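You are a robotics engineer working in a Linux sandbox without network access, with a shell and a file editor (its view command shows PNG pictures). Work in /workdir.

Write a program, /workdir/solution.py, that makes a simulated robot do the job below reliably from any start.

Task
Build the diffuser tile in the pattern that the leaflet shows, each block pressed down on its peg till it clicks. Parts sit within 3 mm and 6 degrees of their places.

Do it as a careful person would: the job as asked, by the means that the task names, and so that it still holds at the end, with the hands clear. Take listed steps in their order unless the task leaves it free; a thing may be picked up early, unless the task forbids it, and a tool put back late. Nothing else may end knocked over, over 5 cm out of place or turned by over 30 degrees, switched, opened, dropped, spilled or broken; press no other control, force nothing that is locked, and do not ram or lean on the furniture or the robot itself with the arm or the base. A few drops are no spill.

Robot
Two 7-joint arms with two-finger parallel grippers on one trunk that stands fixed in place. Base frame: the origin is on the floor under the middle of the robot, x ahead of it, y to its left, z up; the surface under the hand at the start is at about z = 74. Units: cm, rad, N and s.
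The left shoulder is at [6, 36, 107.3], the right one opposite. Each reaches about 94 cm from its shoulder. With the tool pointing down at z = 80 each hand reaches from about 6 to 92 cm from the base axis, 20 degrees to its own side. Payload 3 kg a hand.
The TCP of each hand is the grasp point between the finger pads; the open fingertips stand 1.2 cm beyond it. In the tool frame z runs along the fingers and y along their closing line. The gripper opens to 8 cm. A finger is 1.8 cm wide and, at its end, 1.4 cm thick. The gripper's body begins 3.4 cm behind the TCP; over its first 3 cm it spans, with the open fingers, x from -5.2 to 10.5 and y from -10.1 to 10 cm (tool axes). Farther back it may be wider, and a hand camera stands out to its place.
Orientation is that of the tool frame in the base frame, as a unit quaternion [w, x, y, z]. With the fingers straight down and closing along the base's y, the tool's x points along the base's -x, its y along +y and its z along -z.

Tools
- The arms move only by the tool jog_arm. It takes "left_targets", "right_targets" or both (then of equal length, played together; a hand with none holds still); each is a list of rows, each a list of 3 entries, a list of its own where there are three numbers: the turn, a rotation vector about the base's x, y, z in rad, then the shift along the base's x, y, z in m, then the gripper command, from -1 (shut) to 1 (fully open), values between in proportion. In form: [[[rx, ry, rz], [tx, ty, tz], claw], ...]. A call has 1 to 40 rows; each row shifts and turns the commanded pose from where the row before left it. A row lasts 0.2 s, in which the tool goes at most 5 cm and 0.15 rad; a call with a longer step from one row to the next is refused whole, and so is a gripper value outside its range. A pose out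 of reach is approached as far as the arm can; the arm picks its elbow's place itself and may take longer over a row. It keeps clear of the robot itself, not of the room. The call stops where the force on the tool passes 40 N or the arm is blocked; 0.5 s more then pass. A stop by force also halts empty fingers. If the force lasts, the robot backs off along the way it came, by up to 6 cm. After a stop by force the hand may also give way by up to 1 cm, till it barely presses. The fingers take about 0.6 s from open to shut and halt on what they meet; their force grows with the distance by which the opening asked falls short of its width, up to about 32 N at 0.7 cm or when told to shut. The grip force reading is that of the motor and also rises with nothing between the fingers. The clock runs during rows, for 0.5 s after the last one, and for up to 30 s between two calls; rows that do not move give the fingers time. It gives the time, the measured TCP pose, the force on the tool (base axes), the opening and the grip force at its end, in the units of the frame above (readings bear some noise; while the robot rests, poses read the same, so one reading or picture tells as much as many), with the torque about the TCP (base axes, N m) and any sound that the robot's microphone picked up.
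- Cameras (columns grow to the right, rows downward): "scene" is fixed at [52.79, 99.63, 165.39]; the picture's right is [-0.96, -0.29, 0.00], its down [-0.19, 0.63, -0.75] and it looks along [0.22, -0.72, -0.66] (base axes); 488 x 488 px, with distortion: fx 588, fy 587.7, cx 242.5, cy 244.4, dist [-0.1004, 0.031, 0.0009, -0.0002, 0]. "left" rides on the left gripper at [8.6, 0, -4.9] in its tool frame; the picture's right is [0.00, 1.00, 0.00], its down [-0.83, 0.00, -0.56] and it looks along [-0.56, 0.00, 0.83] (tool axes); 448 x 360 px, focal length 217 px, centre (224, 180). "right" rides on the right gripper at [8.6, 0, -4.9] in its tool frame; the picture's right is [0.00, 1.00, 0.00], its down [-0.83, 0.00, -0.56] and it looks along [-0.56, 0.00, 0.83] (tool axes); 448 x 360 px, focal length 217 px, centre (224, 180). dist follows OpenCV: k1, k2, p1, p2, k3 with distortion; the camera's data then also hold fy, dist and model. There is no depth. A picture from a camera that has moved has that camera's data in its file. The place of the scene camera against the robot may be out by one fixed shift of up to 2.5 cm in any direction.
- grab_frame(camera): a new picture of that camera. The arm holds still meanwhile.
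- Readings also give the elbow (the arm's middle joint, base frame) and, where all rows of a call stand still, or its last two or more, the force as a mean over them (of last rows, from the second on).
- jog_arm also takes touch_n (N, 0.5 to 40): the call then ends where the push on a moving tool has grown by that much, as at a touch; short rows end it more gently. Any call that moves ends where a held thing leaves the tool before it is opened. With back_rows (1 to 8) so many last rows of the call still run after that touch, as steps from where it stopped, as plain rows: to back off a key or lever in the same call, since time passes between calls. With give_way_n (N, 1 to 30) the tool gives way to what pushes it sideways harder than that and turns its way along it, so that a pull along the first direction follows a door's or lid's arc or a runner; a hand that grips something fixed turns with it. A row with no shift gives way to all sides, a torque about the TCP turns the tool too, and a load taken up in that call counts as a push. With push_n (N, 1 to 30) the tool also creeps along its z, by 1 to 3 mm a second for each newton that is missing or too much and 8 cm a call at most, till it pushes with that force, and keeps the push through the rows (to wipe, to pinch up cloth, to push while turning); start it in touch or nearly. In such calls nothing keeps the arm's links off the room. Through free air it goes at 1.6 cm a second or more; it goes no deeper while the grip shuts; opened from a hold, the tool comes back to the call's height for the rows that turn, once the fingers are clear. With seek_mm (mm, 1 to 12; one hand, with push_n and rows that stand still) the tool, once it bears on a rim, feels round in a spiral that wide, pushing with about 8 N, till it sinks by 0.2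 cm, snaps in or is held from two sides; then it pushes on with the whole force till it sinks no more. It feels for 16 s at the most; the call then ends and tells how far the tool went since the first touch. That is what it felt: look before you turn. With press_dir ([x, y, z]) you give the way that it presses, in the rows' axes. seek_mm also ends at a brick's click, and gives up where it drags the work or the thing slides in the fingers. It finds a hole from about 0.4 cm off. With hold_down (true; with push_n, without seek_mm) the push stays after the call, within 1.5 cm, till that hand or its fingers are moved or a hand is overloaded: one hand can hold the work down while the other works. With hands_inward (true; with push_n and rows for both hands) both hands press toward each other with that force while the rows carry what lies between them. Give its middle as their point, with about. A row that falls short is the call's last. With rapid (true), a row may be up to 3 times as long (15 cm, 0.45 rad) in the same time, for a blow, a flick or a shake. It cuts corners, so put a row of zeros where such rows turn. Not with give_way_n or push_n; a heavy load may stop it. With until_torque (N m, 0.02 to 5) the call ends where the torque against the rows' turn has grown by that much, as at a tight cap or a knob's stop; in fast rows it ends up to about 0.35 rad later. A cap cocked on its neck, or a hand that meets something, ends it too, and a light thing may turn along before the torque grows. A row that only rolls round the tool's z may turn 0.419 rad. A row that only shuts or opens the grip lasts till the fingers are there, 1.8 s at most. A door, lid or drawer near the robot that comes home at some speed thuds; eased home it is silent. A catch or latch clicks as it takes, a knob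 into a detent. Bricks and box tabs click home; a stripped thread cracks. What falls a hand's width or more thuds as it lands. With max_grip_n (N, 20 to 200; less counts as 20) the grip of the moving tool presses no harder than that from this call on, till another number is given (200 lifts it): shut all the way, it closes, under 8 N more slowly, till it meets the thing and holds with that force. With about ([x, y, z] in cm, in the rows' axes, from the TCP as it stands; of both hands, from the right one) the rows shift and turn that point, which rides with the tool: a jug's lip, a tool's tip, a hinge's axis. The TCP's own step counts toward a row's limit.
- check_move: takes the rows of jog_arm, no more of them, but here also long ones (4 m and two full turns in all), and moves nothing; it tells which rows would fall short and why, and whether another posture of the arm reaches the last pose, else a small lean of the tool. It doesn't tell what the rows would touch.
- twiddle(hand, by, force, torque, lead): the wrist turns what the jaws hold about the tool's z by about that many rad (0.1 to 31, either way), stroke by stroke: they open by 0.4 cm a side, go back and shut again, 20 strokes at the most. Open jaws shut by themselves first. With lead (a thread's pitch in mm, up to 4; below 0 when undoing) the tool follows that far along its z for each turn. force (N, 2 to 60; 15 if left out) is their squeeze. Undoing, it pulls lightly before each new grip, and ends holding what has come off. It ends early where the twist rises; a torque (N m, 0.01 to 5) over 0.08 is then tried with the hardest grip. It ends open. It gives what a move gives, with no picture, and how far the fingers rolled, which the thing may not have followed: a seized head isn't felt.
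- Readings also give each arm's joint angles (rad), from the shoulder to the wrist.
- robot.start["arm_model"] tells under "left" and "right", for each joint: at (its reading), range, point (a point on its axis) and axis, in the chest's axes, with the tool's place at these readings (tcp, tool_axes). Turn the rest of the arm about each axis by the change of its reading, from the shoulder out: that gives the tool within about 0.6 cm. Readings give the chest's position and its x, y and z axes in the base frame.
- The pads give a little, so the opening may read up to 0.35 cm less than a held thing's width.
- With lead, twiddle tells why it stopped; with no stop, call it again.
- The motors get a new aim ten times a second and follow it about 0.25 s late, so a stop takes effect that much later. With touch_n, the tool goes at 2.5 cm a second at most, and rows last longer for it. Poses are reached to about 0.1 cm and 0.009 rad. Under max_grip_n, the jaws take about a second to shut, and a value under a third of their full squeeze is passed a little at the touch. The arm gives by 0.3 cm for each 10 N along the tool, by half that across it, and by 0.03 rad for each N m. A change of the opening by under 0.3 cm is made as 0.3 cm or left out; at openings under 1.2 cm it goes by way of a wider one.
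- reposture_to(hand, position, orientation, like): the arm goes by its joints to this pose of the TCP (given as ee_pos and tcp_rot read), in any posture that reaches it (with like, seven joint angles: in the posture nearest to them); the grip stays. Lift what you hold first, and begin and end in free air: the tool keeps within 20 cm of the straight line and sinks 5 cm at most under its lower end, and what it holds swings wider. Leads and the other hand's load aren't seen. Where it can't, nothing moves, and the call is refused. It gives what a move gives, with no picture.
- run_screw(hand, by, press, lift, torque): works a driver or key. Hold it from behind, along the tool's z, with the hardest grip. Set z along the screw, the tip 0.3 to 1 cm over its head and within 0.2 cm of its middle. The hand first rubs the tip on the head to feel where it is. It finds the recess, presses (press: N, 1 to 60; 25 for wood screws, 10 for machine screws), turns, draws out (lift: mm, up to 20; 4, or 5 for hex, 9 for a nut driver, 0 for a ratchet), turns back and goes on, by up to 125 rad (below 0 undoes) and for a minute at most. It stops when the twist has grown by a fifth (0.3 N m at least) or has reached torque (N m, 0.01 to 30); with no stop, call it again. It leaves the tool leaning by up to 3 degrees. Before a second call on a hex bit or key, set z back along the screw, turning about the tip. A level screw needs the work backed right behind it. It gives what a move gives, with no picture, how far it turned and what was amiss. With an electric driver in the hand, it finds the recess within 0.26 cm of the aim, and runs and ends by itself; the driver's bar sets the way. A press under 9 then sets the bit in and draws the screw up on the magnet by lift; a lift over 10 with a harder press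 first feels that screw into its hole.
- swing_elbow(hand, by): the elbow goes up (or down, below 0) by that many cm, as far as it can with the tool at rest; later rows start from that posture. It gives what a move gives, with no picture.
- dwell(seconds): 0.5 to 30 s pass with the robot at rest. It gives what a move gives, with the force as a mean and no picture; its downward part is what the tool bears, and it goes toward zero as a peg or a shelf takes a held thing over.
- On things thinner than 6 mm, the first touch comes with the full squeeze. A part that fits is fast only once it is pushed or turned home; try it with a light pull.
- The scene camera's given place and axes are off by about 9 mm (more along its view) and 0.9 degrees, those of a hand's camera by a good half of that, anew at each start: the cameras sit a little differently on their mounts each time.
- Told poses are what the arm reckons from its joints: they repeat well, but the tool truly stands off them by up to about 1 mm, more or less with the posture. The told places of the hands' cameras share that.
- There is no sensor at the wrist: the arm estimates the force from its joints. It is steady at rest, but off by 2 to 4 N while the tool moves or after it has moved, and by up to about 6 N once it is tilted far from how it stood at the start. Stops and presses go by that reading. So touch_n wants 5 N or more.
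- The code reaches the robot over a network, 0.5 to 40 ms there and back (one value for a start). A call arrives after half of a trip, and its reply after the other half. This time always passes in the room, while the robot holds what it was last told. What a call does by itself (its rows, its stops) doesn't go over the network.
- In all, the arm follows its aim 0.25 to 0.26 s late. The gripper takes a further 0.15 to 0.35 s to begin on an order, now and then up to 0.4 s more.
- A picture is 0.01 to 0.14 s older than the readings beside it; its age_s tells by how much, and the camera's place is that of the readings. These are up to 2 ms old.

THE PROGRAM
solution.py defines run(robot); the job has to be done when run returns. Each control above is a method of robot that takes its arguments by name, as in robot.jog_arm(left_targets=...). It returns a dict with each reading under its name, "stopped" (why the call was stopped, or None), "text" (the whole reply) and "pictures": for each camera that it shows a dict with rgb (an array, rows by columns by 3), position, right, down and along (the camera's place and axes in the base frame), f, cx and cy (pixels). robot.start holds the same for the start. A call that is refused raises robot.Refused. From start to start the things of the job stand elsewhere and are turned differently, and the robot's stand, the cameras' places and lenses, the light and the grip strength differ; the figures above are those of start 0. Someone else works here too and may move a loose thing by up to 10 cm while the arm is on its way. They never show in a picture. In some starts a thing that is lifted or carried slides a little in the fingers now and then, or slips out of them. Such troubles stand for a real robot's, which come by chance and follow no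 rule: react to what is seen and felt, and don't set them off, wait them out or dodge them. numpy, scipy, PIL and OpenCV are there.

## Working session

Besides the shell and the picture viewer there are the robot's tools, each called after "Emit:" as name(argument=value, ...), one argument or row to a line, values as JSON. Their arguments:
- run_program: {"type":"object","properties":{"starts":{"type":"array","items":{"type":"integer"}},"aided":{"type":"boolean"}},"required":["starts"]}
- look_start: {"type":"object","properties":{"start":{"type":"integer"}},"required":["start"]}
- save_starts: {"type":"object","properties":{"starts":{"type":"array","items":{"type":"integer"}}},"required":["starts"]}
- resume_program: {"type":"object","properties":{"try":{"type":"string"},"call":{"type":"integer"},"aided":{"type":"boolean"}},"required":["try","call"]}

Start 0 reads:
time_s: 0.0
left_ee_pos: [50.63, 34.88, 102.47]
left_tcp_rot: [0.0, 0.0, 1.0, 0.0]
left_force: [0.0, 0.0, 0.0]
left_wrist_torque: [0.0, 0.0, 0.0]
left_width: 7.99
left_finger_force: 0.1
left_joint angles: [0.021, -0.246, 0.003, 2.47, 0.002, 0.916, 0.024]
left_elbow: [6.27, 36.01, 139.99]
right_ee_pos: [56.68, -14.35, 109.72]
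right_tcp_rot: [0.0, 0.0, 1.0, 0.0]
right_force: [0.0, 0.0, 0.0]
right_wrist_torque: [0.0, 0.0, 0.0]
right_width: 7.99
right_finger_force: 0.1
right_joint angles: [0.269, -0.009, 0.134, 2.011, 0.002, 1.14, 0.403]
right_elbow: [13.28, -32.8, 139.01]
chest position: [0.01, -0.01, 107.29]
chest axes: [[1.0, 0.0, 0.0], [0.0, 1.0, 0.0], [0.0, 0.0, 1.0]]
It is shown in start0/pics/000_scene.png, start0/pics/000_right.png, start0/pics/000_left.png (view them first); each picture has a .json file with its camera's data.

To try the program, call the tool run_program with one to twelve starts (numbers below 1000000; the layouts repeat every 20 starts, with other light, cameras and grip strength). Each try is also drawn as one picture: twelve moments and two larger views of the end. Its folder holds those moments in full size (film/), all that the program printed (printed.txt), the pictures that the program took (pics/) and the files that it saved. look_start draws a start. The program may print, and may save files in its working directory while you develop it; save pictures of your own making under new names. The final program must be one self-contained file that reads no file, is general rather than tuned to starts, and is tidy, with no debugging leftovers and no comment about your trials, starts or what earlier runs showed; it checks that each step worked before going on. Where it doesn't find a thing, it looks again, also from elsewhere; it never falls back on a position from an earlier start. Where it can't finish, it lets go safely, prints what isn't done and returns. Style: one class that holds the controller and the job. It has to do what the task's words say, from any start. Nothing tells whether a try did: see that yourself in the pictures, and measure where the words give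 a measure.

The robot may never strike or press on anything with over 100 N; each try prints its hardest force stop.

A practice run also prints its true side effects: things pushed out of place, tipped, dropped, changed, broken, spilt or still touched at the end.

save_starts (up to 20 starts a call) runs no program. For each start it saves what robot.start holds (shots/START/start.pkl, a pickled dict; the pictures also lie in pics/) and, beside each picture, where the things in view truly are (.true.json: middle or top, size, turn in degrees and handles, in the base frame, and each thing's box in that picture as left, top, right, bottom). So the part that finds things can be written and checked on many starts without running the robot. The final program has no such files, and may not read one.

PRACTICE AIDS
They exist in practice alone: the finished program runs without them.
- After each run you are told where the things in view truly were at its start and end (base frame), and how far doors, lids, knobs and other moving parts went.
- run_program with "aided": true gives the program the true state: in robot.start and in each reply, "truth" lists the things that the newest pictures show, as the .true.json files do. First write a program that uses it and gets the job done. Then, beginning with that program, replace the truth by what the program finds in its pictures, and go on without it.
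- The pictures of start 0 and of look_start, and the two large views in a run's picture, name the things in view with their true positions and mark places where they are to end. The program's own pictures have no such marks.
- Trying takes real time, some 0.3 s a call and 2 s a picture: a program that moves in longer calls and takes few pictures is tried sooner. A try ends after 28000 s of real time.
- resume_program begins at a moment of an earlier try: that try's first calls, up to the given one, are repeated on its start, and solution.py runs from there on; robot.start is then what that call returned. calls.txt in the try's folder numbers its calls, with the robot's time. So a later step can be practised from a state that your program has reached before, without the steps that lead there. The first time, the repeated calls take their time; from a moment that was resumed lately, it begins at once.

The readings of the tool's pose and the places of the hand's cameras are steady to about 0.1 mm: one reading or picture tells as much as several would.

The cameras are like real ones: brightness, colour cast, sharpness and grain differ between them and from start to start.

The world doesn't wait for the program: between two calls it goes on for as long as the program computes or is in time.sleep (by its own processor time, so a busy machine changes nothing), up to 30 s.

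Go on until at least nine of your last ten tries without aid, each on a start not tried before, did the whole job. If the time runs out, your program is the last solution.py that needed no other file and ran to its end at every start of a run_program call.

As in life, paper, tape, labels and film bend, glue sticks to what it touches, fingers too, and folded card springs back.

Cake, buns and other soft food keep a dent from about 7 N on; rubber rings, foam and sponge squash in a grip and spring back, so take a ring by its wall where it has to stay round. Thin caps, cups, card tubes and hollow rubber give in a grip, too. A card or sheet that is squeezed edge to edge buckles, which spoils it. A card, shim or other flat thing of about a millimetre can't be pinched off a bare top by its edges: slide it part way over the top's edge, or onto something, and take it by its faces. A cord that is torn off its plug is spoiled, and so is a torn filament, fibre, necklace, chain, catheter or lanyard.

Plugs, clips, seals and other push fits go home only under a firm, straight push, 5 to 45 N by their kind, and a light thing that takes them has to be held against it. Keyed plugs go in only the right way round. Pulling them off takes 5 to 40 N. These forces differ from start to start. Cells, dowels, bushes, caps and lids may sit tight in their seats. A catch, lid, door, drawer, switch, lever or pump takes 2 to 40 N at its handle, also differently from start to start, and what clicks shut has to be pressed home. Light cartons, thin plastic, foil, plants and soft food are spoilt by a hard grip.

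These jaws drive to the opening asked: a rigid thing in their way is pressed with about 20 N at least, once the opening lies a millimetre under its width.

```bash
cd /workdir; ls -laR . | head -50; for f in start0/pics/*.json; do echo $f; cat $f; echo; done; nproc; python3 -V; pip list 2>/dev/null
```

```text
.:
total 16
drwxr-xr-x  4 agent agent 4096 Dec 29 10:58 .
drwxr-xr-x 22 root  root  4096 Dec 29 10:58 ..
drwxr-xr-x  2 agent agent 4096 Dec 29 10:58 pics
drwxr-xr-x  3 agent agent 4096 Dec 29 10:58 start0

./pics:
total 8
drwxr-xr-x 2 agent agent 4096 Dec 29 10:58 .
drwxr-xr-x 4 agent agent 4096 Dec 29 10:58 ..

./start0:
total 12
drwxr-xr-x 3 agent agent 4096 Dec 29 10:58 .
drwxr-xr-x 4 agent agent 4096 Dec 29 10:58 ..
drwxr-xr-x 2 agent agent 4096 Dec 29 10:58 pics

./start0/pics:
total 852
drwxr-xr-x 2 agent agent   4096 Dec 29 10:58 .
drwxr-xr-x 3 agent agent   4096 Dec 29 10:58 ..
-rw-r--r-- 1 agent agent    193 Jan  1  1970 000_left.json
-rw-r--r-- 1 agent agent 242716 Jan  1  1970 000_left.png
-rw-r--r-- 1 agent agent    194 Jan  1  1970 000_right.json
-rw-r--r-- 1 agent agent 261766 Jan  1  1970 000_right.png
-rw-r--r-- 1 agent agent    274 Jan  1  1970 000_scene.json
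-rw-r--r-- 1 agent agent 340694 Jan  1  1970 000_scene.png
start0/pics/000_left.json
{"position": [42.03, 34.9, 107.33], "right": [-0.0003, 1.0, -0.0001], "down": [0.8269, 0.0002, 0.5624], "along": [0.5624, 0.0001, -0.8269], "f": 217.0, "cx": 224.0, "cy": 180.0, "age_s": 0.036}
start0/pics/000_right.json
{"position": [48.08, -14.26, 114.6], "right": [-0.0002, 1.0, -0.0004], "down": [0.8271, 0.0004, 0.5619], "along": [0.5619, -0.0002, -0.8271], "f": 217.0, "cx": 224.0, "cy": 180.0, "age_s": 0.03}
start0/pics/000_scene.json
{"position": [52.79, 99.63, 165.39], "right": [-0.958, -0.2868, 0.0], "down": [-0.1892, 0.6318, -0.7517], "along": [0.2156, -0.7201, -0.6596], "f": 588.0, "cx": 242.5, "cy": 244.4, "fy": 587.7, "dist": [-0.1004, 0.031, 0.0009, -0.0002, 0], "model": "radial", "age_s": 0.089}
2
Python 3.13.15
```

View /workdir/start0/pics/000_scene.png

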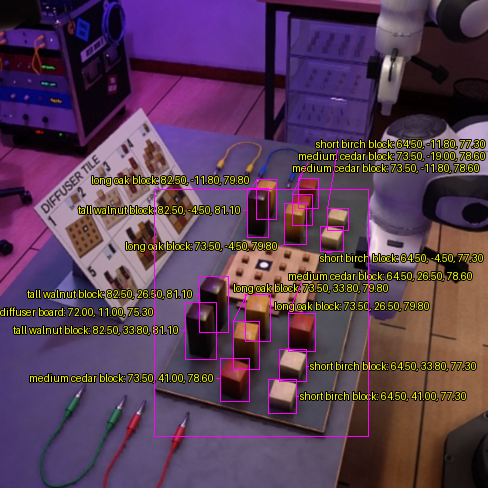

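View /workdir/start0/pics/000_right.png

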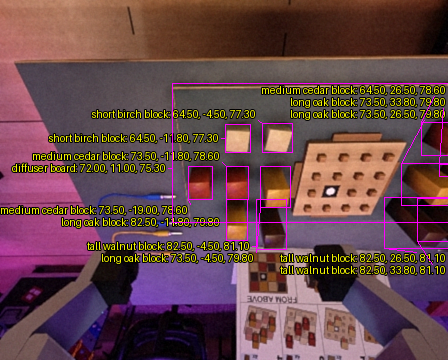

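View /workdir/start0/pics/000_left.png

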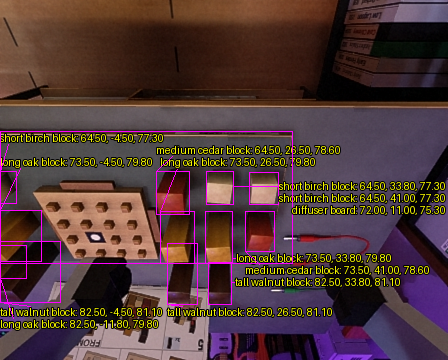

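Emit:
save_starts(
  starts=[0,1,2,3,4,5,6,7,8,9,10,11,12,13,14,15,16,17,18,19],
)

```text
shots/0: start.pkl, pics/000_scene.true.json, pics/000_right.true.json, pics/000_left.true.json
shots/1: start.pkl, pics/000_scene.true.json, pics/000_right.true.json, pics/000_left.true.json
shots/2: start.pkl, pics/000_scene.true.json, pics/000_right.true.json, pics/000_left.true.json
shots/3: start.pkl, pics/000_scene.true.json, pics/000_right.true.json, pics/000_left.true.json
shots/4: start.pkl, pics/000_scene.true.json, pics/000_right.true.json, pics/000_left.true.json
shots/5: start.pkl, pics/000_scene.true.json, pics/000_right.true.json, pics/000_left.true.json
shots/6: start.pkl, pics/000_scene.true.json, pics/000_right.true.json, pics/000_left.true.json
shots/7: start.pkl, pics/000_scene.true.json, pics/000_right.true.json, pics/000_left.true.json
shots/8: start.pkl, pics/000_scene.true.json, pics/000_right.true.json, pics/000_left.true.json
shots/9: start.pkl, pics/000_scene.true.json, pics/000_right.true.json, pics/000_left.true.json
shots/10: start.pkl, pics/000_scene.true.json, pics/000_right.true.json, pics/000_left.true.json
shots/11: start.pkl, pics/000_scene.true.json, pics/000_right.true.json, pics/000_left.true.json
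shots/12: start.pkl, pics/000_scene.true.json, pics/000_right.true.json, pics/000_left.true.json
shots/13: start.pkl, pics/000_scene.true.json, pics/000_right.true.json, pics/000_left.true.json
shots/14: start.pkl, pics/000_scene.true.json, pics/000_right.true.json, pics/000_left.true.json
shots/15: start.pkl, pics/000_scene.true.json, pics/000_right.true.json, pics/000_left.true.json
shots/16: start.pkl, pics/000_scene.true.json, pics/000_right.true.json, pics/000_left.true.json
shots/17: start.pkl, pics/000_scene.true.json, pics/000_right.true.json, pics/000_left.true.json
shots/18: start.pkl, pics/000_scene.true.json, pics/000_right.true.json, pics/000_left.true.json
shots/19: start.pkl, pics/000_scene.true.json, pics/000_right.true.json, pics/000_left.true.json
```

```bash
cd /workdir; ls shots/0 shots/0/pics; cat shots/0/pics/000_scene.true.json; echo; python3 -c "
import pickle
s=pickle.load(open('shots/0/start.pkl','rb'))
for k,v in s.items():
    if k=='pictures':
        for c,p in v.items(): print(c,{a:(b if a!='rgb' else b.shape) for a,b in p.items()})
    else: print(k,':',v)
"; python3 -c "import cv2,scipy,numpy,PIL;print(cv2.__version__,scipy.__version__,numpy.__version__,PIL.__version__)"; free -g
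```

```text
shots/0:
pics
start.pkl

shots/0/pics:
000_left.json
000_left.png
000_left.true.json
000_right.json
000_right.png
000_right.true.json
000_scene.json
000_scene.png
000_scene.true.json
{"time_s": 0.0, "things": [{"name": "tall walnut block", "centre": [82.5, 26.5, 81.1], "size": [4.0, 4.0, 11.0], "yaw": -97.0, "tilt": 0, "foot_top_z": [75.6, 86.6], "box": [199, 276, 228, 332]}, {"name": "tall walnut block", "centre": [82.5, -4.5, 81.1], "size": [4.0, 4.0, 11.0], "yaw": -90.0, "tilt": 0, "foot_top_z": [75.6, 86.6], "box": [247, 188, 268, 237]}, {"name": "tall walnut block", "centre": [82.5, 33.8, 81.1], "size": [4.0, 4.0, 11.0], "yaw": -92.0, "tilt": 0, "foot_top_z": [75.6, 86.6], "box": [185, 302, 216, 359]}, {"name": "long oak block", "centre": [82.5, -11.8, 79.8], "size": [4.0, 4.0, 8.5], "yaw": -95.0, "tilt": 0, "foot_top_z": [75.6, 84.1], "box": [256, 179, 276, 219]}, {"name": "long oak block", "centre": [73.5, 26.5, 79.8], "size": [4.0, 4.0, 8.5], "yaw": -86.0, "tilt": 0, "foot_top_z": [75.6, 84.1], "box": [245, 294, 270, 341]}, {"name": "long oak block", "centre": [73.5, -4.5, 79.8], "size": [4.0, 4.0, 8.5], "yaw": -89.0, "tilt": 0, "foot_top_z": [75.6, 84.1], "box": [284, 203, 306, 244]}, {"name": "long oak block", "centre": [73.5, 33.8, 79.8], "size": [4.0, 4.0, 8.5], "yaw": -85.0, "tilt": 0, "foot_top_z": [75.6, 84.1], "box": [233, 321, 259, 369]}, {"name": "medium cedar block", "centre": [73.5, -11.8, 78.6], "size": [4.0, 4.0, 6.0], "yaw": -87.0, "tilt": 0, "foot_top_z": [75.6, 81.6], "box": [292, 194, 312, 225]}, {"name": "medium cedar block", "centre": [73.5, 41.0, 78.6], "size": [4.0, 4.0, 6.0], "yaw": -97.0, "tilt": 0, "foot_top_z": [75.6, 81.6], "box": [220, 358, 249, 401]}, {"name": "medium cedar block", "centre": [73.5, -19.0, 78.6], "size": [4.0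, 4.0, 6.0], "yaw": -89.0, "tilt": 0, "foot_top_z": [75.6, 81.6], "box": [298, 178, 318, 208]}, {"name": "medium cedar block", "centre": [64.5, 26.5, 78.6], "size": [4.0, 4.0, 6.0], "yaw": -93.0, "tilt": 0, "foot_top_z": [75.6, 81.6], "box": [288, 313, 315, 351]}, {"name": "short birch block", "centre": [64.5, -4.5, 77.3], "size": [4.0, 4.0, 3.5], "yaw": -98.0, "tilt": 0, "foot_top_z": [75.6, 79.1], "box": [320, 226, 343, 251]}, {"name": "short birch block", "centre": [64.5, 33.8, 77.3], "size": [4.0, 4.0, 3.5], "yaw": -95.0, "tilt": 0, "foot_top_z": [75.6, 79.1], "box": [279, 349, 306, 381]}, {"name": "short birch block", "centre": [64.5, -11.8, 77.3], "size": [4.0, 4.0, 3.5], "yaw": -94.0, "tilt": 0, "foot_top_z": [75.6, 79.1], "box": [327, 208, 348, 230]}, {"name": "short birch block", "centre": [64.5, 41.0, 77.3], "size": [4.0, 4.0, 3.5], "yaw": -91.0, "tilt": 0, "foot_top_z": [75.6, 79.1], "box": [268, 379, 296, 413]}, {"name": "diffuser board", "centre": [72.0, 11.0, 75.3], "size": [68.0, 32.0, 2.6], "yaw": -90.0, "tilt": 0, "foot_top_z": [74.0, 76.6], "box": [154, 189, 368, 436]}]}
stopped : None
text : time_s: 0.0
left_ee_pos: [50.63, 34.88, 102.47]
left_tcp_rot: [0.0, 0.0, 1.0, 0.0]
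left_force: [0.0, 0.0, 0.0]
left_wrist_torque: [0.0, 0.0, 0.0]
left_width: 7.99
left_finger_force: 0.1
left_joint angles: [0.021, -0.246, 0.003, 2.47, 0.002, 0.916, 0.024]
left_elbow: [6.27, 36.01, 139.99]
right_ee_pos: [56.68, -14.35, 109.72]
right_tcp_rot: [0.0, 0.0, 1.0, 0.0]
right_force: [0.0, 0.0, 0.0]
right_wrist_torque: [0.0, 0.0, 0.0]
right_width: 7.99
right_finger_force: 0.1
right_joint angles: [0.269, -0.009, 0.134, 2.011, 0.002, 1.14, 0.403]
right_elbow: [13.28, -32.8, 139.01]
chest position: [0.01, -0.01, 107.29]
chest axes: [[1.0, 0.0, 0.0], [0.0, 1.0, 0.0], [0.0, 0.0, 1.0]]
time_s : 0.0
left_ee_pos : [50.63, 34.88, 102.47]
left_tcp_rot : [0.0, 0.0, 1.0, 0.0]
left_force : [0.0, 0.0, 0.0]
left_wrist_torque : [0.0, 0.0, 0.0]
left_width : 7.99
left_finger_force : 0.1
left_joint angles : [0.021, -0.246, 0.003, 2.47, 0.002, 0.916, 0.024]
left_elbow : [6.27, 36.01, 139.99]
right_ee_pos : [56.68, -14.35, 109.72]
right_tcp_rot : [0.0, 0.0, 1.0, 0.0]
right_force : [0.0, 0.0, 0.0]
right_wrist_torque : [0.0, 0.0, 0.0]
right_width : 7.99
right_finger_force : 0.1
right_joint angles : [0.269, -0.009, 0.134, 2.011, 0.002, 1.14, 0.403]
right_elbow : [13.28, -32.8, 139.01]
chest position : [0.01, -0.01, 107.29]
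chest axes : [[1.0, 0.0, 0.0], [0.0, 1.0, 0.0], [0.0, 0.0, 1.0]]
scene {'position': array([ 52.79,  99.63, 165.39]), 'right': array([-0.958 , -0.2868,  0.    ]), 'down': array([-0.1892,  0.6318, -0.7517]), 'along': array([ 0.2156, -0.7201, -0.6596]), 'f': 588.0, 'cx': 242.5, 'cy': 244.4, 'fy': 587.7, 'dist': array([-0.1004,  0.031 ,  0.0009, -0.0002,  0.    ]), 'model': 'radial', 'age_s': 0.089, 'rgb': (488, 488, 3)}
right {'position': array([ 48.08, -14.26, 114.6 ]), 'right': array([-2.e-04,  1.e+00, -4.e-04]), 'down': array([8.271e-01, 4.000e-04, 5.619e-01]), 'along': array([ 5.619e-01, -2.000e-04, -8.271e-01]), 'f': 217.0, 'cx': 224.0, 'cy': 180.0, 'age_s': 0.03, 'rgb': (360, 448, 3)}
left {'position': array([ 42.03,  34.9 , 107.33]), 'right': array([-3.e-04,  1.e+00, -1.e-04]), 'down': array([8.269e-01, 2.000e-04, 5.624e-01]), 'along': array([ 5.624e-01,  1.000e-04, -8.269e-01]), 'f': 217.0, 'cx': 224.0, 'cy': 180.0, 'age_s': 0.036, 'rgb': (360, 448, 3)}
arm_model : {'left': {'at': [0.02112, -0.24522, 0.00419, 2.46947, 0.00122, 0.917, 0.02461], 'range': [[-2.86234, 2.86234], [-1.72788, 1.72788], [-2.86234, 2.86234], [0.10472, 3.03687], [-2.86234, 2.86234], [-0.57596, 3.12414], [-3.64774, 2.07694]], 'point': [[6.0, 36.0, 0.0], [6.0, 36.0, 0.0], [-1.67, 36.16, 30.65], [6.33, 35.96, 32.66], [41.82, 35.09, 15.86], [41.82, 35.09, 15.86], [50.63, 34.87, 5.17]], 'axis': [[0.0, 0.0, -1.0], [0.021, 0.9998, 0.0], [0.2428, -0.0051, -0.9701], [0.0251, 0.9997, 0.001], [-0.7938, 0.0193, 0.6079], [0.0244, 0.9997, 0.0001], [-0.0004, -0.0001, 1.0]], 'slides': [False, False, False, False, False, False, False], 'tcp': [50.63, 34.87, -4.83], 'tool_axes': [[-1.0, -0.0002, -0.0004], [-0.0002, 1.0, 0.0001], [0.0004, 0.0001, -1.0]]}, 'right': {'at': [0.26878, -0.00838, 0.13474, 2.00992, 0.00122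, 1.1404, 0.40282], 'range': [[-2.86234, 2.86234], [-1.72788, 1.72788], [-2.86234, 2.86234], [0.10472, 3.03687], [-2.86234, 2.86234], [-0.57596, 3.12414], [-3.64774, 2.07694]], 'point': [[6.0, -36.0, 0.0], [6.0, -36.0, 0.0], [5.75, -36.07, 31.6], [13.33, -32.83, 31.67], [48.6, -17.79, 23.13], [48.6, -17.79, 23.13], [56.69, -14.34, 12.42]], 'axis': [[0.0, 0.0, 1.0], [-0.2655, 0.9641, 0.0], [-0.008, -0.0022, 1.0], [-0.3926, 0.9197, -0.0011], [0.8359, 0.3563, -0.4176], [-0.3921, 0.9199, -0.0001], [-0.0003, -0.0002, -1.0]], 'slides': [False, False, False, False, False, False, False], 'tcp': [56.69, -14.34, 2.42], 'tool_axes': [[-1.0, -0.0002, 0.0003], [-0.0002, 1.0, -0.0002], [-0.0003, -0.0002, -1.0]]}}
4.12.0 1.16.1 2.3.5 12.3.0
               total        used        free      shared  buff/cache   available
Mem:               3           0           3           0           0           3
Swap:              0           0           0
```

```bash
cd /workdir; mkdir -p v; cat > mont.py <<'E'
import pickle,numpy as np,cv2,sys
def load(i): return pickle.load(open(f'shots/{i}/start.pkl','rb'))
if __name__=='__main__':
  for cam in ['scene']:
    for k in range(0,20,6):
        ims=[]
        for i in range(k,min(k+6,20)):
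            im=load(i)['pictures'][cam]['rgb'].copy()
            cv2.putText(im,str(i),(5,20),0,0.7,(255,255,0),2)
            ims.append(im)
        while len(ims)<6: ims.append(ims[0]*0)
        m=np.vstack([np.hstack(ims[:3]),np.hstack(ims[3:])])
        cv2.imwrite(f'v/m_{cam}_{k}.png',m[...,::-1])
E
python3 mont.py
```

```text
(no output)
```

View /workdir/v/m_scene_0.png

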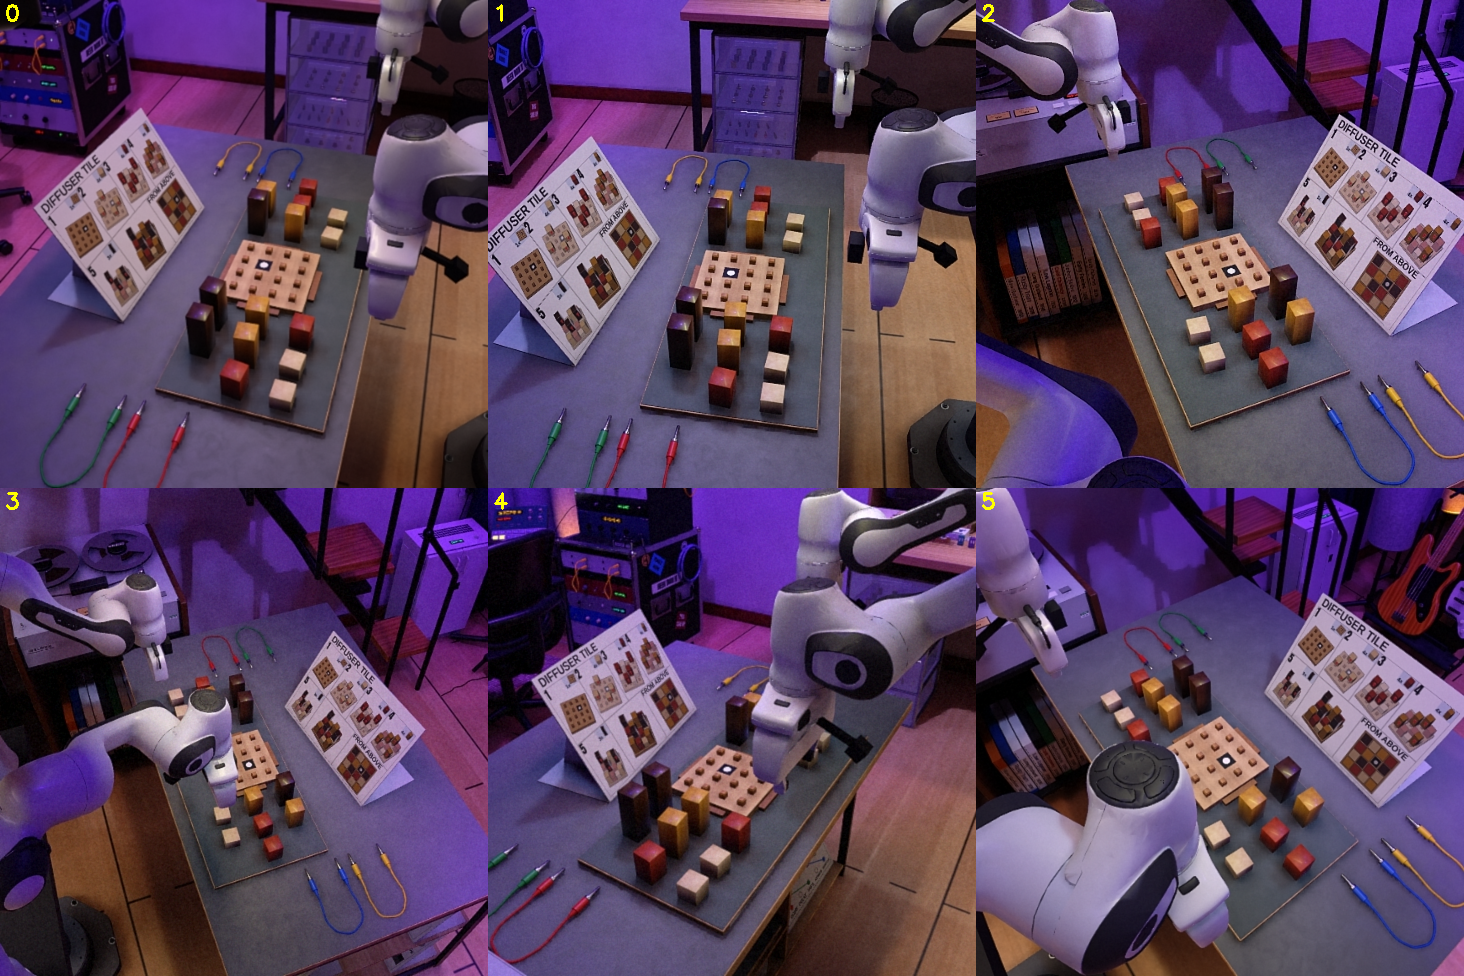

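View /workdir/v/m_scene_6.png

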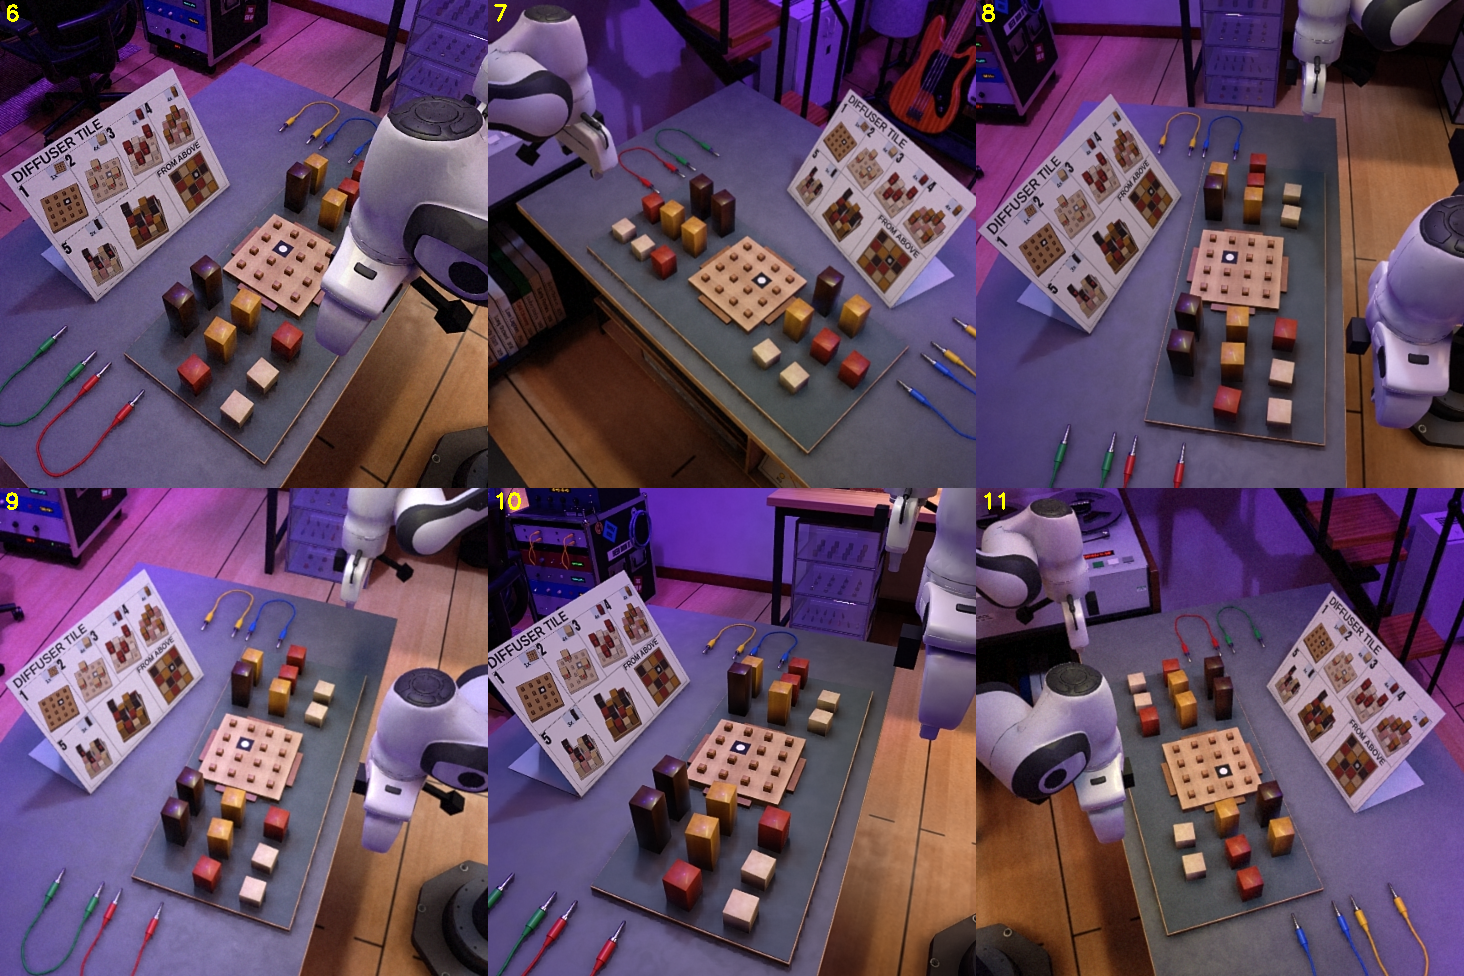

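View /workdir/v/m_scene_12.png

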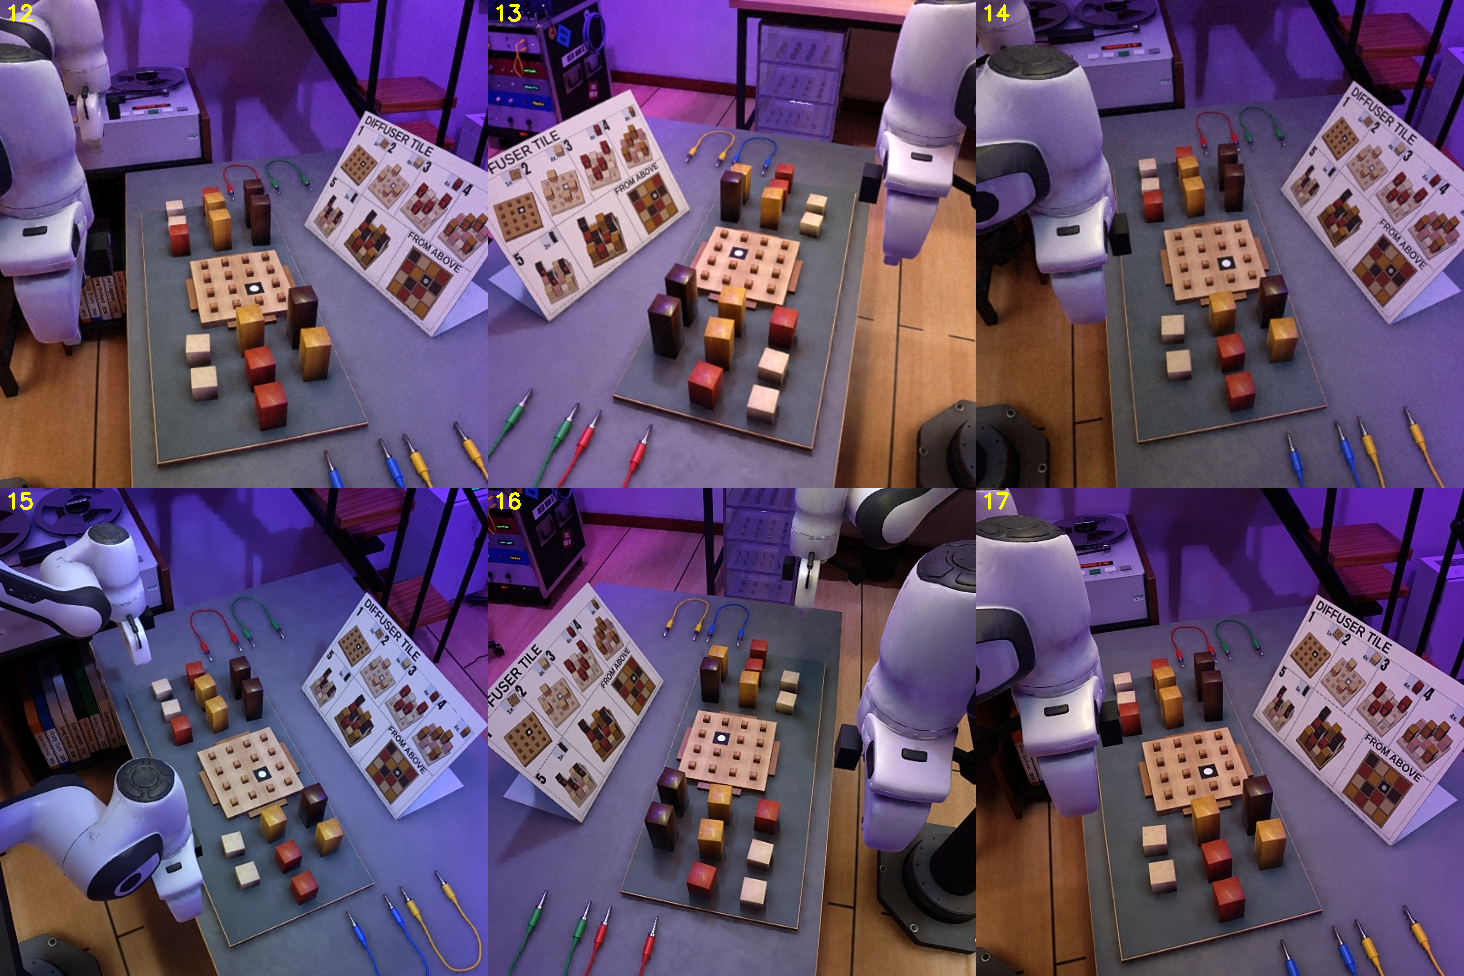

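```bash
cd /workdir; cat > t1.py <<'E'
import json,pickle
for i in range(20):
    t=json.load(open(f'shots/{i}/pics/000_scene.true.json'))['things']
    s=pickle.load(open(f'shots/{i}/start.pkl','rb'))
    b=[x for x in t if 'board' in x['name']][0]
    print(i,b['centre'],b['yaw'],b['foot_top_z'],len(t),s['left_ee_pos'],s['right_ee_pos'],s['chest position'],s['pictures']['left']['f'],s['pictures']['right']['f'],s['pictures']['left']['rgb'].shape,[k for k in s['pictures']['left']][-3:])
    if i<5: print('   ',[(x['name'][:8],x['centre'][:2],x['yaw']) for x in t])
E
python3 t1.py
```

```text
0 [72.0, 11.0, 75.3] -90.0 [74.0, 76.6] 16 [50.63, 34.88, 102.47] [56.68, -14.35, 109.72] [0.01, -0.01, 107.29] 217.0 217.0 (360, 448, 3) ['cy', 'age_s', 'rgb']
    [('tall wal', [82.5, 26.5], -97.0), ('tall wal', [82.5, -4.5], -90.0), ('tall wal', [82.5, 33.8], -92.0), ('long oak', [82.5, -11.8], -95.0), ('long oak', [73.5, 26.5], -86.0), ('long oak', [73.5, -4.5], -89.0), ('long oak', [73.5, 33.8], -85.0), ('medium c', [73.5, -11.8], -87.0), ('medium c', [73.5, 41.0], -97.0), ('medium c', [73.5, -19.0], -89.0), ('medium c', [64.5, 26.5], -93.0), ('short bi', [64.5, -4.5], -98.0), ('short bi', [64.5, 33.8], -95.0), ('short bi', [64.5, -11.8], -94.0), ('short bi', [64.5, 41.0], -91.0), ('diffuser', [72.0, 11.0], -90.0)]
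1 [72.0, 11.0, 75.3] -90.0 [74.0, 76.6] 16 [49.85, 34.17, 101.57] [57.06, -11.27, 108.52] [0.01, 0.01, 107.32] 217.0 217.0 (360, 448, 3) ['cy', 'age_s', 'rgb']
    [('tall wal', [82.5, 26.5], -97.0), ('tall wal', [82.5, -4.5], -90.0), ('tall wal', [82.5, 33.8], -92.0), ('long oak', [82.5, -11.8], -95.0), ('long oak', [73.5, 26.5], -86.0), ('long oak', [73.5, -4.5], -89.0), ('long oak', [73.5, 33.8], -85.0), ('medium c', [73.5, -11.8], -87.0), ('medium c', [73.5, 41.0], -97.0), ('medium c', [73.5, -19.0], -89.0), ('medium c', [64.5, 26.5], -93.0), ('short bi', [64.5, -4.5], -98.0), ('short bi', [64.5, 33.8], -95.0), ('short bi', [64.5, -11.8], -94.0), ('short bi', [64.5, 41.0], -91.0), ('diffuser', [72.0, 11.0], -90.0)]Traceback (most recent call last):
  File "/workdir/t1.py", line 5, in <module>
    b=[x for x in t if 'board' in x['name']][0]
      ~~~~~~~~~~~~~~~~~~~~~~~~~~~~~~~~~~~~~~^^^
IndexError: list index out of range
```

Emit:
look_start(
  start=13,
)

```text
time_s: 0.0
left_ee_pos: [51.57, 29.15, 105.03]
left_tcp_rot: [0.0, 0.001, 1.0, 0.0]
left_force: [0.0, 0.0, 0.0]
left_wrist_torque: [0.0, 0.0, 0.0]
left_width: 7.99
left_finger_force: 0.1
left_joint angles: [0.065, -0.236, 0.082, 2.388, 0.023, 0.99, 0.131]
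left_elbow: [6.62, 35.32, 139.9]
right_ee_pos: [40.93, -59.28, 103.71]
right_tcp_rot: [0.0, 0.0, 1.0, 0.0]
right_force: [0.0, 0.0, 0.0]
right_wrist_torque: [0.0, 0.0, 0.0]
right_width: 7.99
right_finger_force: 0.1
right_joint angles: [-0.595, -0.346, 0.007, 2.531, 0.003, 0.956, -0.59]
right_elbow: [3.59, -34.29, 139.79]
chest position: [0.0, 0.01, 107.3]
chest axes: [[1.0, -0.0002, 0.0], [0.0002, 1.0, 0.0], [0.0, 0.0, 1.0]]
pictures: runs/002_start13/pics/000_scene.png, runs/002_start13/pics/000_right.png, runs/002_start13/pics/000_left.png
```

```bash
cd /workdir; cat > t1.py <<'E'
import json,pickle
for i in range(20):
    T={}
    for c in ['scene','left','right']:
        for x in json.load(open(f'shots/{i}/pics/000_{c}.true.json'))['things']:
            T[(x['name'],tuple(x['centre']))]=x
    t=list(T.values())
    s=pickle.load(open(f'shots/{i}/start.pkl','rb'))
    b=[x for x in t if 'block' not in x['name']]
    print(i,[(b['name'],b['centre'],b['yaw'],b['size']) for b in b],len(t),s['left_ee_pos'],s['right_ee_pos'],s['chest position'][2],s['pictures']['left']['f'],s['pictures']['right']['f'])
    print('   ',' '.join(f"{x['name'].split()[1][0]}{x['centre'][0]},{x['centre'][1]},{x['yaw']:.0f}" for x in t if 'block' in x['name']), set(x['foot_top_z'][0] for x in t))
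E
python3 t1.py
```

```text
0 [('diffuser board', [72.0, 11.0, 75.3], -90.0, [68.0, 32.0, 2.6])] 16 [50.63, 34.88, 102.47] [56.68, -14.35, 109.72] 107.29 217.0 217.0
    w82.5,26.5,-97 w82.5,-4.5,-90 w82.5,33.8,-92 o82.5,-11.8,-95 o73.5,26.5,-86 o73.5,-4.5,-89 o73.5,33.8,-85 c73.5,-11.8,-87 c73.5,41.0,-97 c73.5,-19.0,-89 c64.5,26.5,-93 b64.5,-4.5,-98 b64.5,33.8,-95 b64.5,-11.8,-94 b64.5,41.0,-91 {74.0, 75.6}
1 [('diffuser board', [72.0, 11.0, 75.3], -90.0, [68.0, 32.0, 2.6])] 16 [49.85, 34.17, 101.57] [57.06, -11.27, 108.52] 107.32 217.0 217.0
    w82.5,26.5,-97 w82.5,-4.5,-90 w82.5,33.8,-92 o82.5,-11.8,-95 o73.5,26.5,-86 o73.5,-4.5,-89 o73.5,33.8,-85 c73.5,-11.8,-87 c73.5,41.0,-97 c73.5,-19.0,-89 c64.5,26.5,-93 b64.5,-4.5,-98 b64.5,33.8,-95 b64.5,-11.8,-94 b64.5,41.0,-91 {74.0, 75.6}
2 [('diffuser back plate', [75.0, 11.0, 77.2], -90.0, [18.4, 18.4, 3.2])] 16 [57.66, 28.79, 102.71] [40.95, -59.26, 100.01] 107.29 217.0 217.0
    w82.5,26.5,-97 w82.5,-4.5,-90 w82.5,33.8,-92 o82.5,-11.8,-95 o73.5,26.5,-86 o73.5,-4.5,-89 o73.5,33.8,-85 c73.5,-11.8,-87 c73.5,41.0,-97 c73.5,-19.0,-89 c64.5,26.5,-93 b64.5,-4.5,-98 b64.5,33.8,-95 b64.5,-11.8,-94 b64.5,41.0,-91 {75.6}
3 [('diffuser back plate', [75.0, 11.0, 77.2], -90.0, [18.4, 18.4, 3.2])] 16 [57.69, 30.57, 104.09] [61.02, -10.53, 104.85] 107.29 217.0 217.0
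    w82.5,26.5,-97 w82.5,-4.5,-90 w82.5,33.8,-92 o82.5,-11.8,-95 o73.5,26.5,-86 o73.5,-4.5,-89 o73.5,33.8,-85 c73.5,-11.8,-87 c73.5,41.0,-97 c73.5,-19.0,-89 c64.5,26.5,-93 b64.5,-4.5,-98 b64.5,33.8,-95 b64.5,-11.8,-94 b64.5,41.0,-91 {75.6}
4 [('blue patch plug', [80.2, -29.4, 74.7], 0.0, [1.4, 1.4, 7.8])] 16 [51.24, 31.63, 101.81] [68.28, -12.46, 104.69] 107.29 217.0 217.0
    w82.5,26.5,-97 w82.5,-4.5,-90 w82.5,33.8,-92 o82.5,-11.8,-95 o73.5,26.5,-86 o73.5,-4.5,-89 o73.5,33.8,-85 c73.5,-11.8,-87 c73.5,41.0,-97 c73.5,-19.0,-89 c64.5,26.5,-93 b64.5,-4.5,-98 b64.5,33.8,-95 b64.5,-11.8,-94 b64.5,41.0,-91 {74.0, 75.6}
5 [('diffuser board', [72.0, 11.0, 75.3], -90.0, [68.0, 32.0, 2.6])] 16 [52.13, 28.3, 109.99] [49.82, -14.07, 101.86] 107.3 217.0 217.0
    w82.5,26.5,-97 w82.5,-4.5,-90 w82.5,33.8,-92 o82.5,-11.8,-95 o73.5,26.5,-86 o73.5,-4.5,-89 o73.5,33.8,-85 c73.5,-11.8,-87 c73.5,41.0,-97 c73.5,-19.0,-89 c64.5,26.5,-93 b64.5,-4.5,-98 b64.5,33.8,-95 b64.5,-11.8,-94 b64.5,41.0,-91 {74.0, 75.6}
6 [('diffuser board', [72.0, 11.0, 75.3], -90.0, [68.0, 32.0, 2.6])] 16 [53.93, 27.83, 104.18] [53.53, -16.61, 99.82] 107.3 217.0 217.0
    w82.5,26.5,-97 w82.5,-4.5,-90 w82.5,33.8,-92 o82.5,-11.8,-95 o73.5,26.5,-86 o73.5,-4.5,-89 o73.5,33.8,-85 c73.5,-11.8,-87 c73.5,41.0,-97 c73.5,-19.0,-89 c64.5,26.5,-93 b64.5,-4.5,-98 b64.5,33.8,-95 b64.5,-11.8,-94 b64.5,41.0,-91 {74.0, 75.6}
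7 [('diffuser back plate', [75.0, 11.0, 77.2], -90.0, [18.4, 18.4, 3.2])] 16 [54.79, 34.91, 108.73] [40.95, -59.28, 109.95] 107.3 217.0 217.0
    w82.5,26.5,-97 w82.5,-4.5,-90 w82.5,33.8,-92 o82.5,-11.8,-95 o73.5,26.5,-86 o73.5,-4.5,-89 o73.5,33.8,-85 c73.5,-11.8,-87 c73.5,41.0,-97 c73.5,-19.0,-89 c64.5,26.5,-93 b64.5,-4.5,-98 b64.5,33.8,-95 b64.5,-11.8,-94 b64.5,41.0,-91 {75.6}
8 [('blue patch plug', [80.2, -29.4, 74.7], 0.0, [1.4, 1.4, 7.8])] 16 [53.4, 39.25, 99.73] [63.86, -14.69, 102.09] 107.31 217.0 217.0
    w82.5,26.5,-97 w82.5,-4.5,-90 w82.5,33.8,-92 o82.5,-11.8,-95 o73.5,26.5,-86 o73.5,-4.5,-89 o73.5,33.8,-85 c73.5,-11.8,-87 c73.5,41.0,-97 c73.5,-19.0,-89 c64.5,26.5,-93 b64.5,-4.5,-98 b64.5,33.8,-95 b64.5,-11.8,-94 b64.5,41.0,-91 {74.0, 75.6}
9 [('blue patch plug', [80.2, -29.4, 74.7], 0.0, [1.4, 1.4, 7.8])] 16 [46.85, 31.42, 101.99] [62.36, -20.13, 102.56] 107.3 217.0 217.0
    w82.5,26.5,-97 w82.5,-4.5,-90 w82.5,33.8,-92 o82.5,-11.8,-95 o73.5,26.5,-86 o73.5,-4.5,-89 o73.5,33.8,-85 c73.5,-11.8,-87 c73.5,41.0,-97 c73.5,-19.0,-89 c64.5,26.5,-93 b64.5,-4.5,-98 b64.5,33.8,-95 b64.5,-11.8,-94 b64.5,41.0,-91 {74.0, 75.6}
10 [('diffuser board', [72.0, 11.0, 75.3], -90.0, [68.0, 32.0, 2.6])] 16 [47.33, 24.93, 107.44] [56.31, -17.36, 109.4] 107.29 217.0 217.0
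    w82.5,26.5,-97 w82.5,-4.5,-90 w82.5,33.8,-92 o82.5,-11.8,-95 o73.5,26.5,-86 o73.5,-4.5,-89 o73.5,33.8,-85 c73.5,-11.8,-87 c73.5,41.0,-97 c73.5,-19.0,-89 c64.5,26.5,-93 b64.5,-4.5,-98 b64.5,33.8,-95 b64.5,-11.8,-94 b64.5,41.0,-91 {74.0, 75.6}
11 [('diffuser board', [72.0, 11.0, 75.3], -90.0, [68.0, 32.0, 2.6])] 16 [52.48, 33.73, 103.6] [50.59, -9.54, 103.75] 107.31 217.0 217.0
    w82.5,26.5,-97 w82.5,-4.5,-90 w82.5,33.8,-92 o82.5,-11.8,-95 o73.5,26.5,-86 o73.5,-4.5,-89 o73.5,33.8,-85 c73.5,-11.8,-87 c73.5,41.0,-97 c73.5,-19.0,-89 c64.5,26.5,-93 b64.5,-4.5,-98 b64.5,33.8,-95 b64.5,-11.8,-94 b64.5,41.0,-91 {74.0, 75.6}
12 [('diffuser board', [72.0, 11.0, 75.3], -90.0, [68.0, 32.0, 2.6])] 16 [50.41, 35.28, 100.17] [50.21, -17.51, 102.76] 107.32 217.0 217.0
    w82.5,26.5,-97 w82.5,-4.5,-90 w82.5,33.8,-92 o82.5,-11.8,-95 o73.5,26.5,-86 o73.5,-4.5,-89 o73.5,33.8,-85 c73.5,-11.8,-87 c73.5,41.0,-97 c73.5,-19.0,-89 c64.5,26.5,-93 b64.5,-4.5,-98 b64.5,33.8,-95 b64.5,-11.8,-94 b64.5,41.0,-91 {74.0, 75.6}
13 [('diffuser board', [72.0, 11.0, 75.3], -90.0, [68.0, 32.0, 2.6])] 16 [51.57, 29.15, 105.03] [40.93, -59.28, 103.71] 107.3 217.0 217.0
    w82.5,26.5,-97 w82.5,-4.5,-90 w82.5,33.8,-92 o82.5,-11.8,-95 o73.5,26.5,-86 o73.5,-4.5,-89 o73.5,33.8,-85 c73.5,-11.8,-87 c73.5,41.0,-97 c73.5,-19.0,-89 c64.5,26.5,-93 b64.5,-4.5,-98 b64.5,33.8,-95 b64.5,-11.8,-94 b64.5,41.0,-91 {74.0, 75.6}
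14 [('diffuser board', [72.0, 11.0, 75.3], -90.0, [68.0, 32.0, 2.6])] 16 [43.57, 31.66, 105.18] [55.13, -12.36, 106.2] 107.31 217.0 217.0
    w82.5,26.5,-97 w82.5,-4.5,-90 w82.5,33.8,-92 o82.5,-11.8,-95 o73.5,26.5,-86 o73.5,-4.5,-89 o73.5,33.8,-85 c73.5,-11.8,-87 c73.5,41.0,-97 c73.5,-19.0,-89 c64.5,26.5,-93 b64.5,-4.5,-98 b64.5,33.8,-95 b64.5,-11.8,-94 b64.5,41.0,-91 {74.0, 75.6}
15 [('red patch plug', [80.2, 51.4, 74.7], 180.0, [1.4, 1.4, 7.8])] 16 [58.92, 36.47, 99.95] [49.69, -15.07, 102.01] 107.31 217.0 217.0
    w82.5,26.5,-97 w82.5,-4.5,-90 w82.5,33.8,-92 o82.5,-11.8,-95 o73.5,26.5,-86 o73.5,-4.5,-89 o73.5,33.8,-85 c73.5,-11.8,-87 c73.5,41.0,-97 c73.5,-19.0,-89 c64.5,26.5,-93 b64.5,-4.5,-98 b64.5,33.8,-95 b64.5,-11.8,-94 b64.5,41.0,-91 {74.0, 75.6}
16 [('blue patch plug', [80.2, -29.4, 74.7], 0.0, [1.4, 1.4, 7.8])] 16 [52.74, 36.83, 110.19] [63.85, -13.33, 100.64] 107.32 217.0 217.0
    w82.5,26.5,-97 w82.5,-4.5,-90 w82.5,33.8,-92 o82.5,-11.8,-95 o73.5,26.5,-86 o73.5,-4.5,-89 o73.5,33.8,-85 c73.5,-11.8,-87 c73.5,41.0,-97 c73.5,-19.0,-89 c64.5,26.5,-93 b64.5,-4.5,-98 b64.5,33.8,-95 b64.5,-11.8,-94 b64.5,41.0,-91 {74.0, 75.6}
17 [('diffuser board', [72.0, 11.0, 75.3], -90.0, [68.0, 32.0, 2.6])] 16 [47.71, 28.91, 99.92] [57.01, -13.92, 107.19] 107.3 217.0 217.0
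    w82.5,26.5,-97 w82.5,-4.5,-90 w82.5,33.8,-92 o82.5,-11.8,-95 o73.5,26.5,-86 o73.5,-4.5,-89 o73.5,33.8,-85 c73.5,-11.8,-87 c73.5,41.0,-97 c73.5,-19.0,-89 c64.5,26.5,-93 b64.5,-4.5,-98 b64.5,33.8,-95 b64.5,-11.8,-94 b64.5,41.0,-91 {74.0, 75.6}
18 [('diffuser back plate', [75.0, 11.0, 77.2], -90.0, [18.4, 18.4, 3.2])] 16 [47.33, 30.19, 108.11] [53.96, -11.29, 108.71] 107.3 217.0 217.0
    w82.5,26.5,-97 w82.5,-4.5,-90 w82.5,33.8,-92 o82.5,-11.8,-95 o73.5,26.5,-86 o73.5,-4.5,-89 o73.5,33.8,-85 c73.5,-11.8,-87 c73.5,41.0,-97 c73.5,-19.0,-89 c64.5,26.5,-93 b64.5,-4.5,-98 b64.5,33.8,-95 b64.5,-11.8,-94 b64.5,41.0,-91 {75.6}
19 [('diffuser board', [72.0, 11.0, 75.3], -90.0, [68.0, 32.0, 2.6])] 16 [54.28, 32.36, 104.1] [40.91, -59.28, 100.55] 107.29 217.0 217.0
    w82.5,26.5,-97 w82.5,-4.5,-90 w82.5,33.8,-92 o82.5,-11.8,-95 o73.5,26.5,-86 o73.5,-4.5,-89 o73.5,33.8,-85 c73.5,-11.8,-87 c73.5,41.0,-97 c73.5,-19.0,-89 c64.5,26.5,-93 b64.5,-4.5,-98 b64.5,33.8,-95 b64.5,-11.8,-94 b64.5,41.0,-91 {74.0, 75.6}
```

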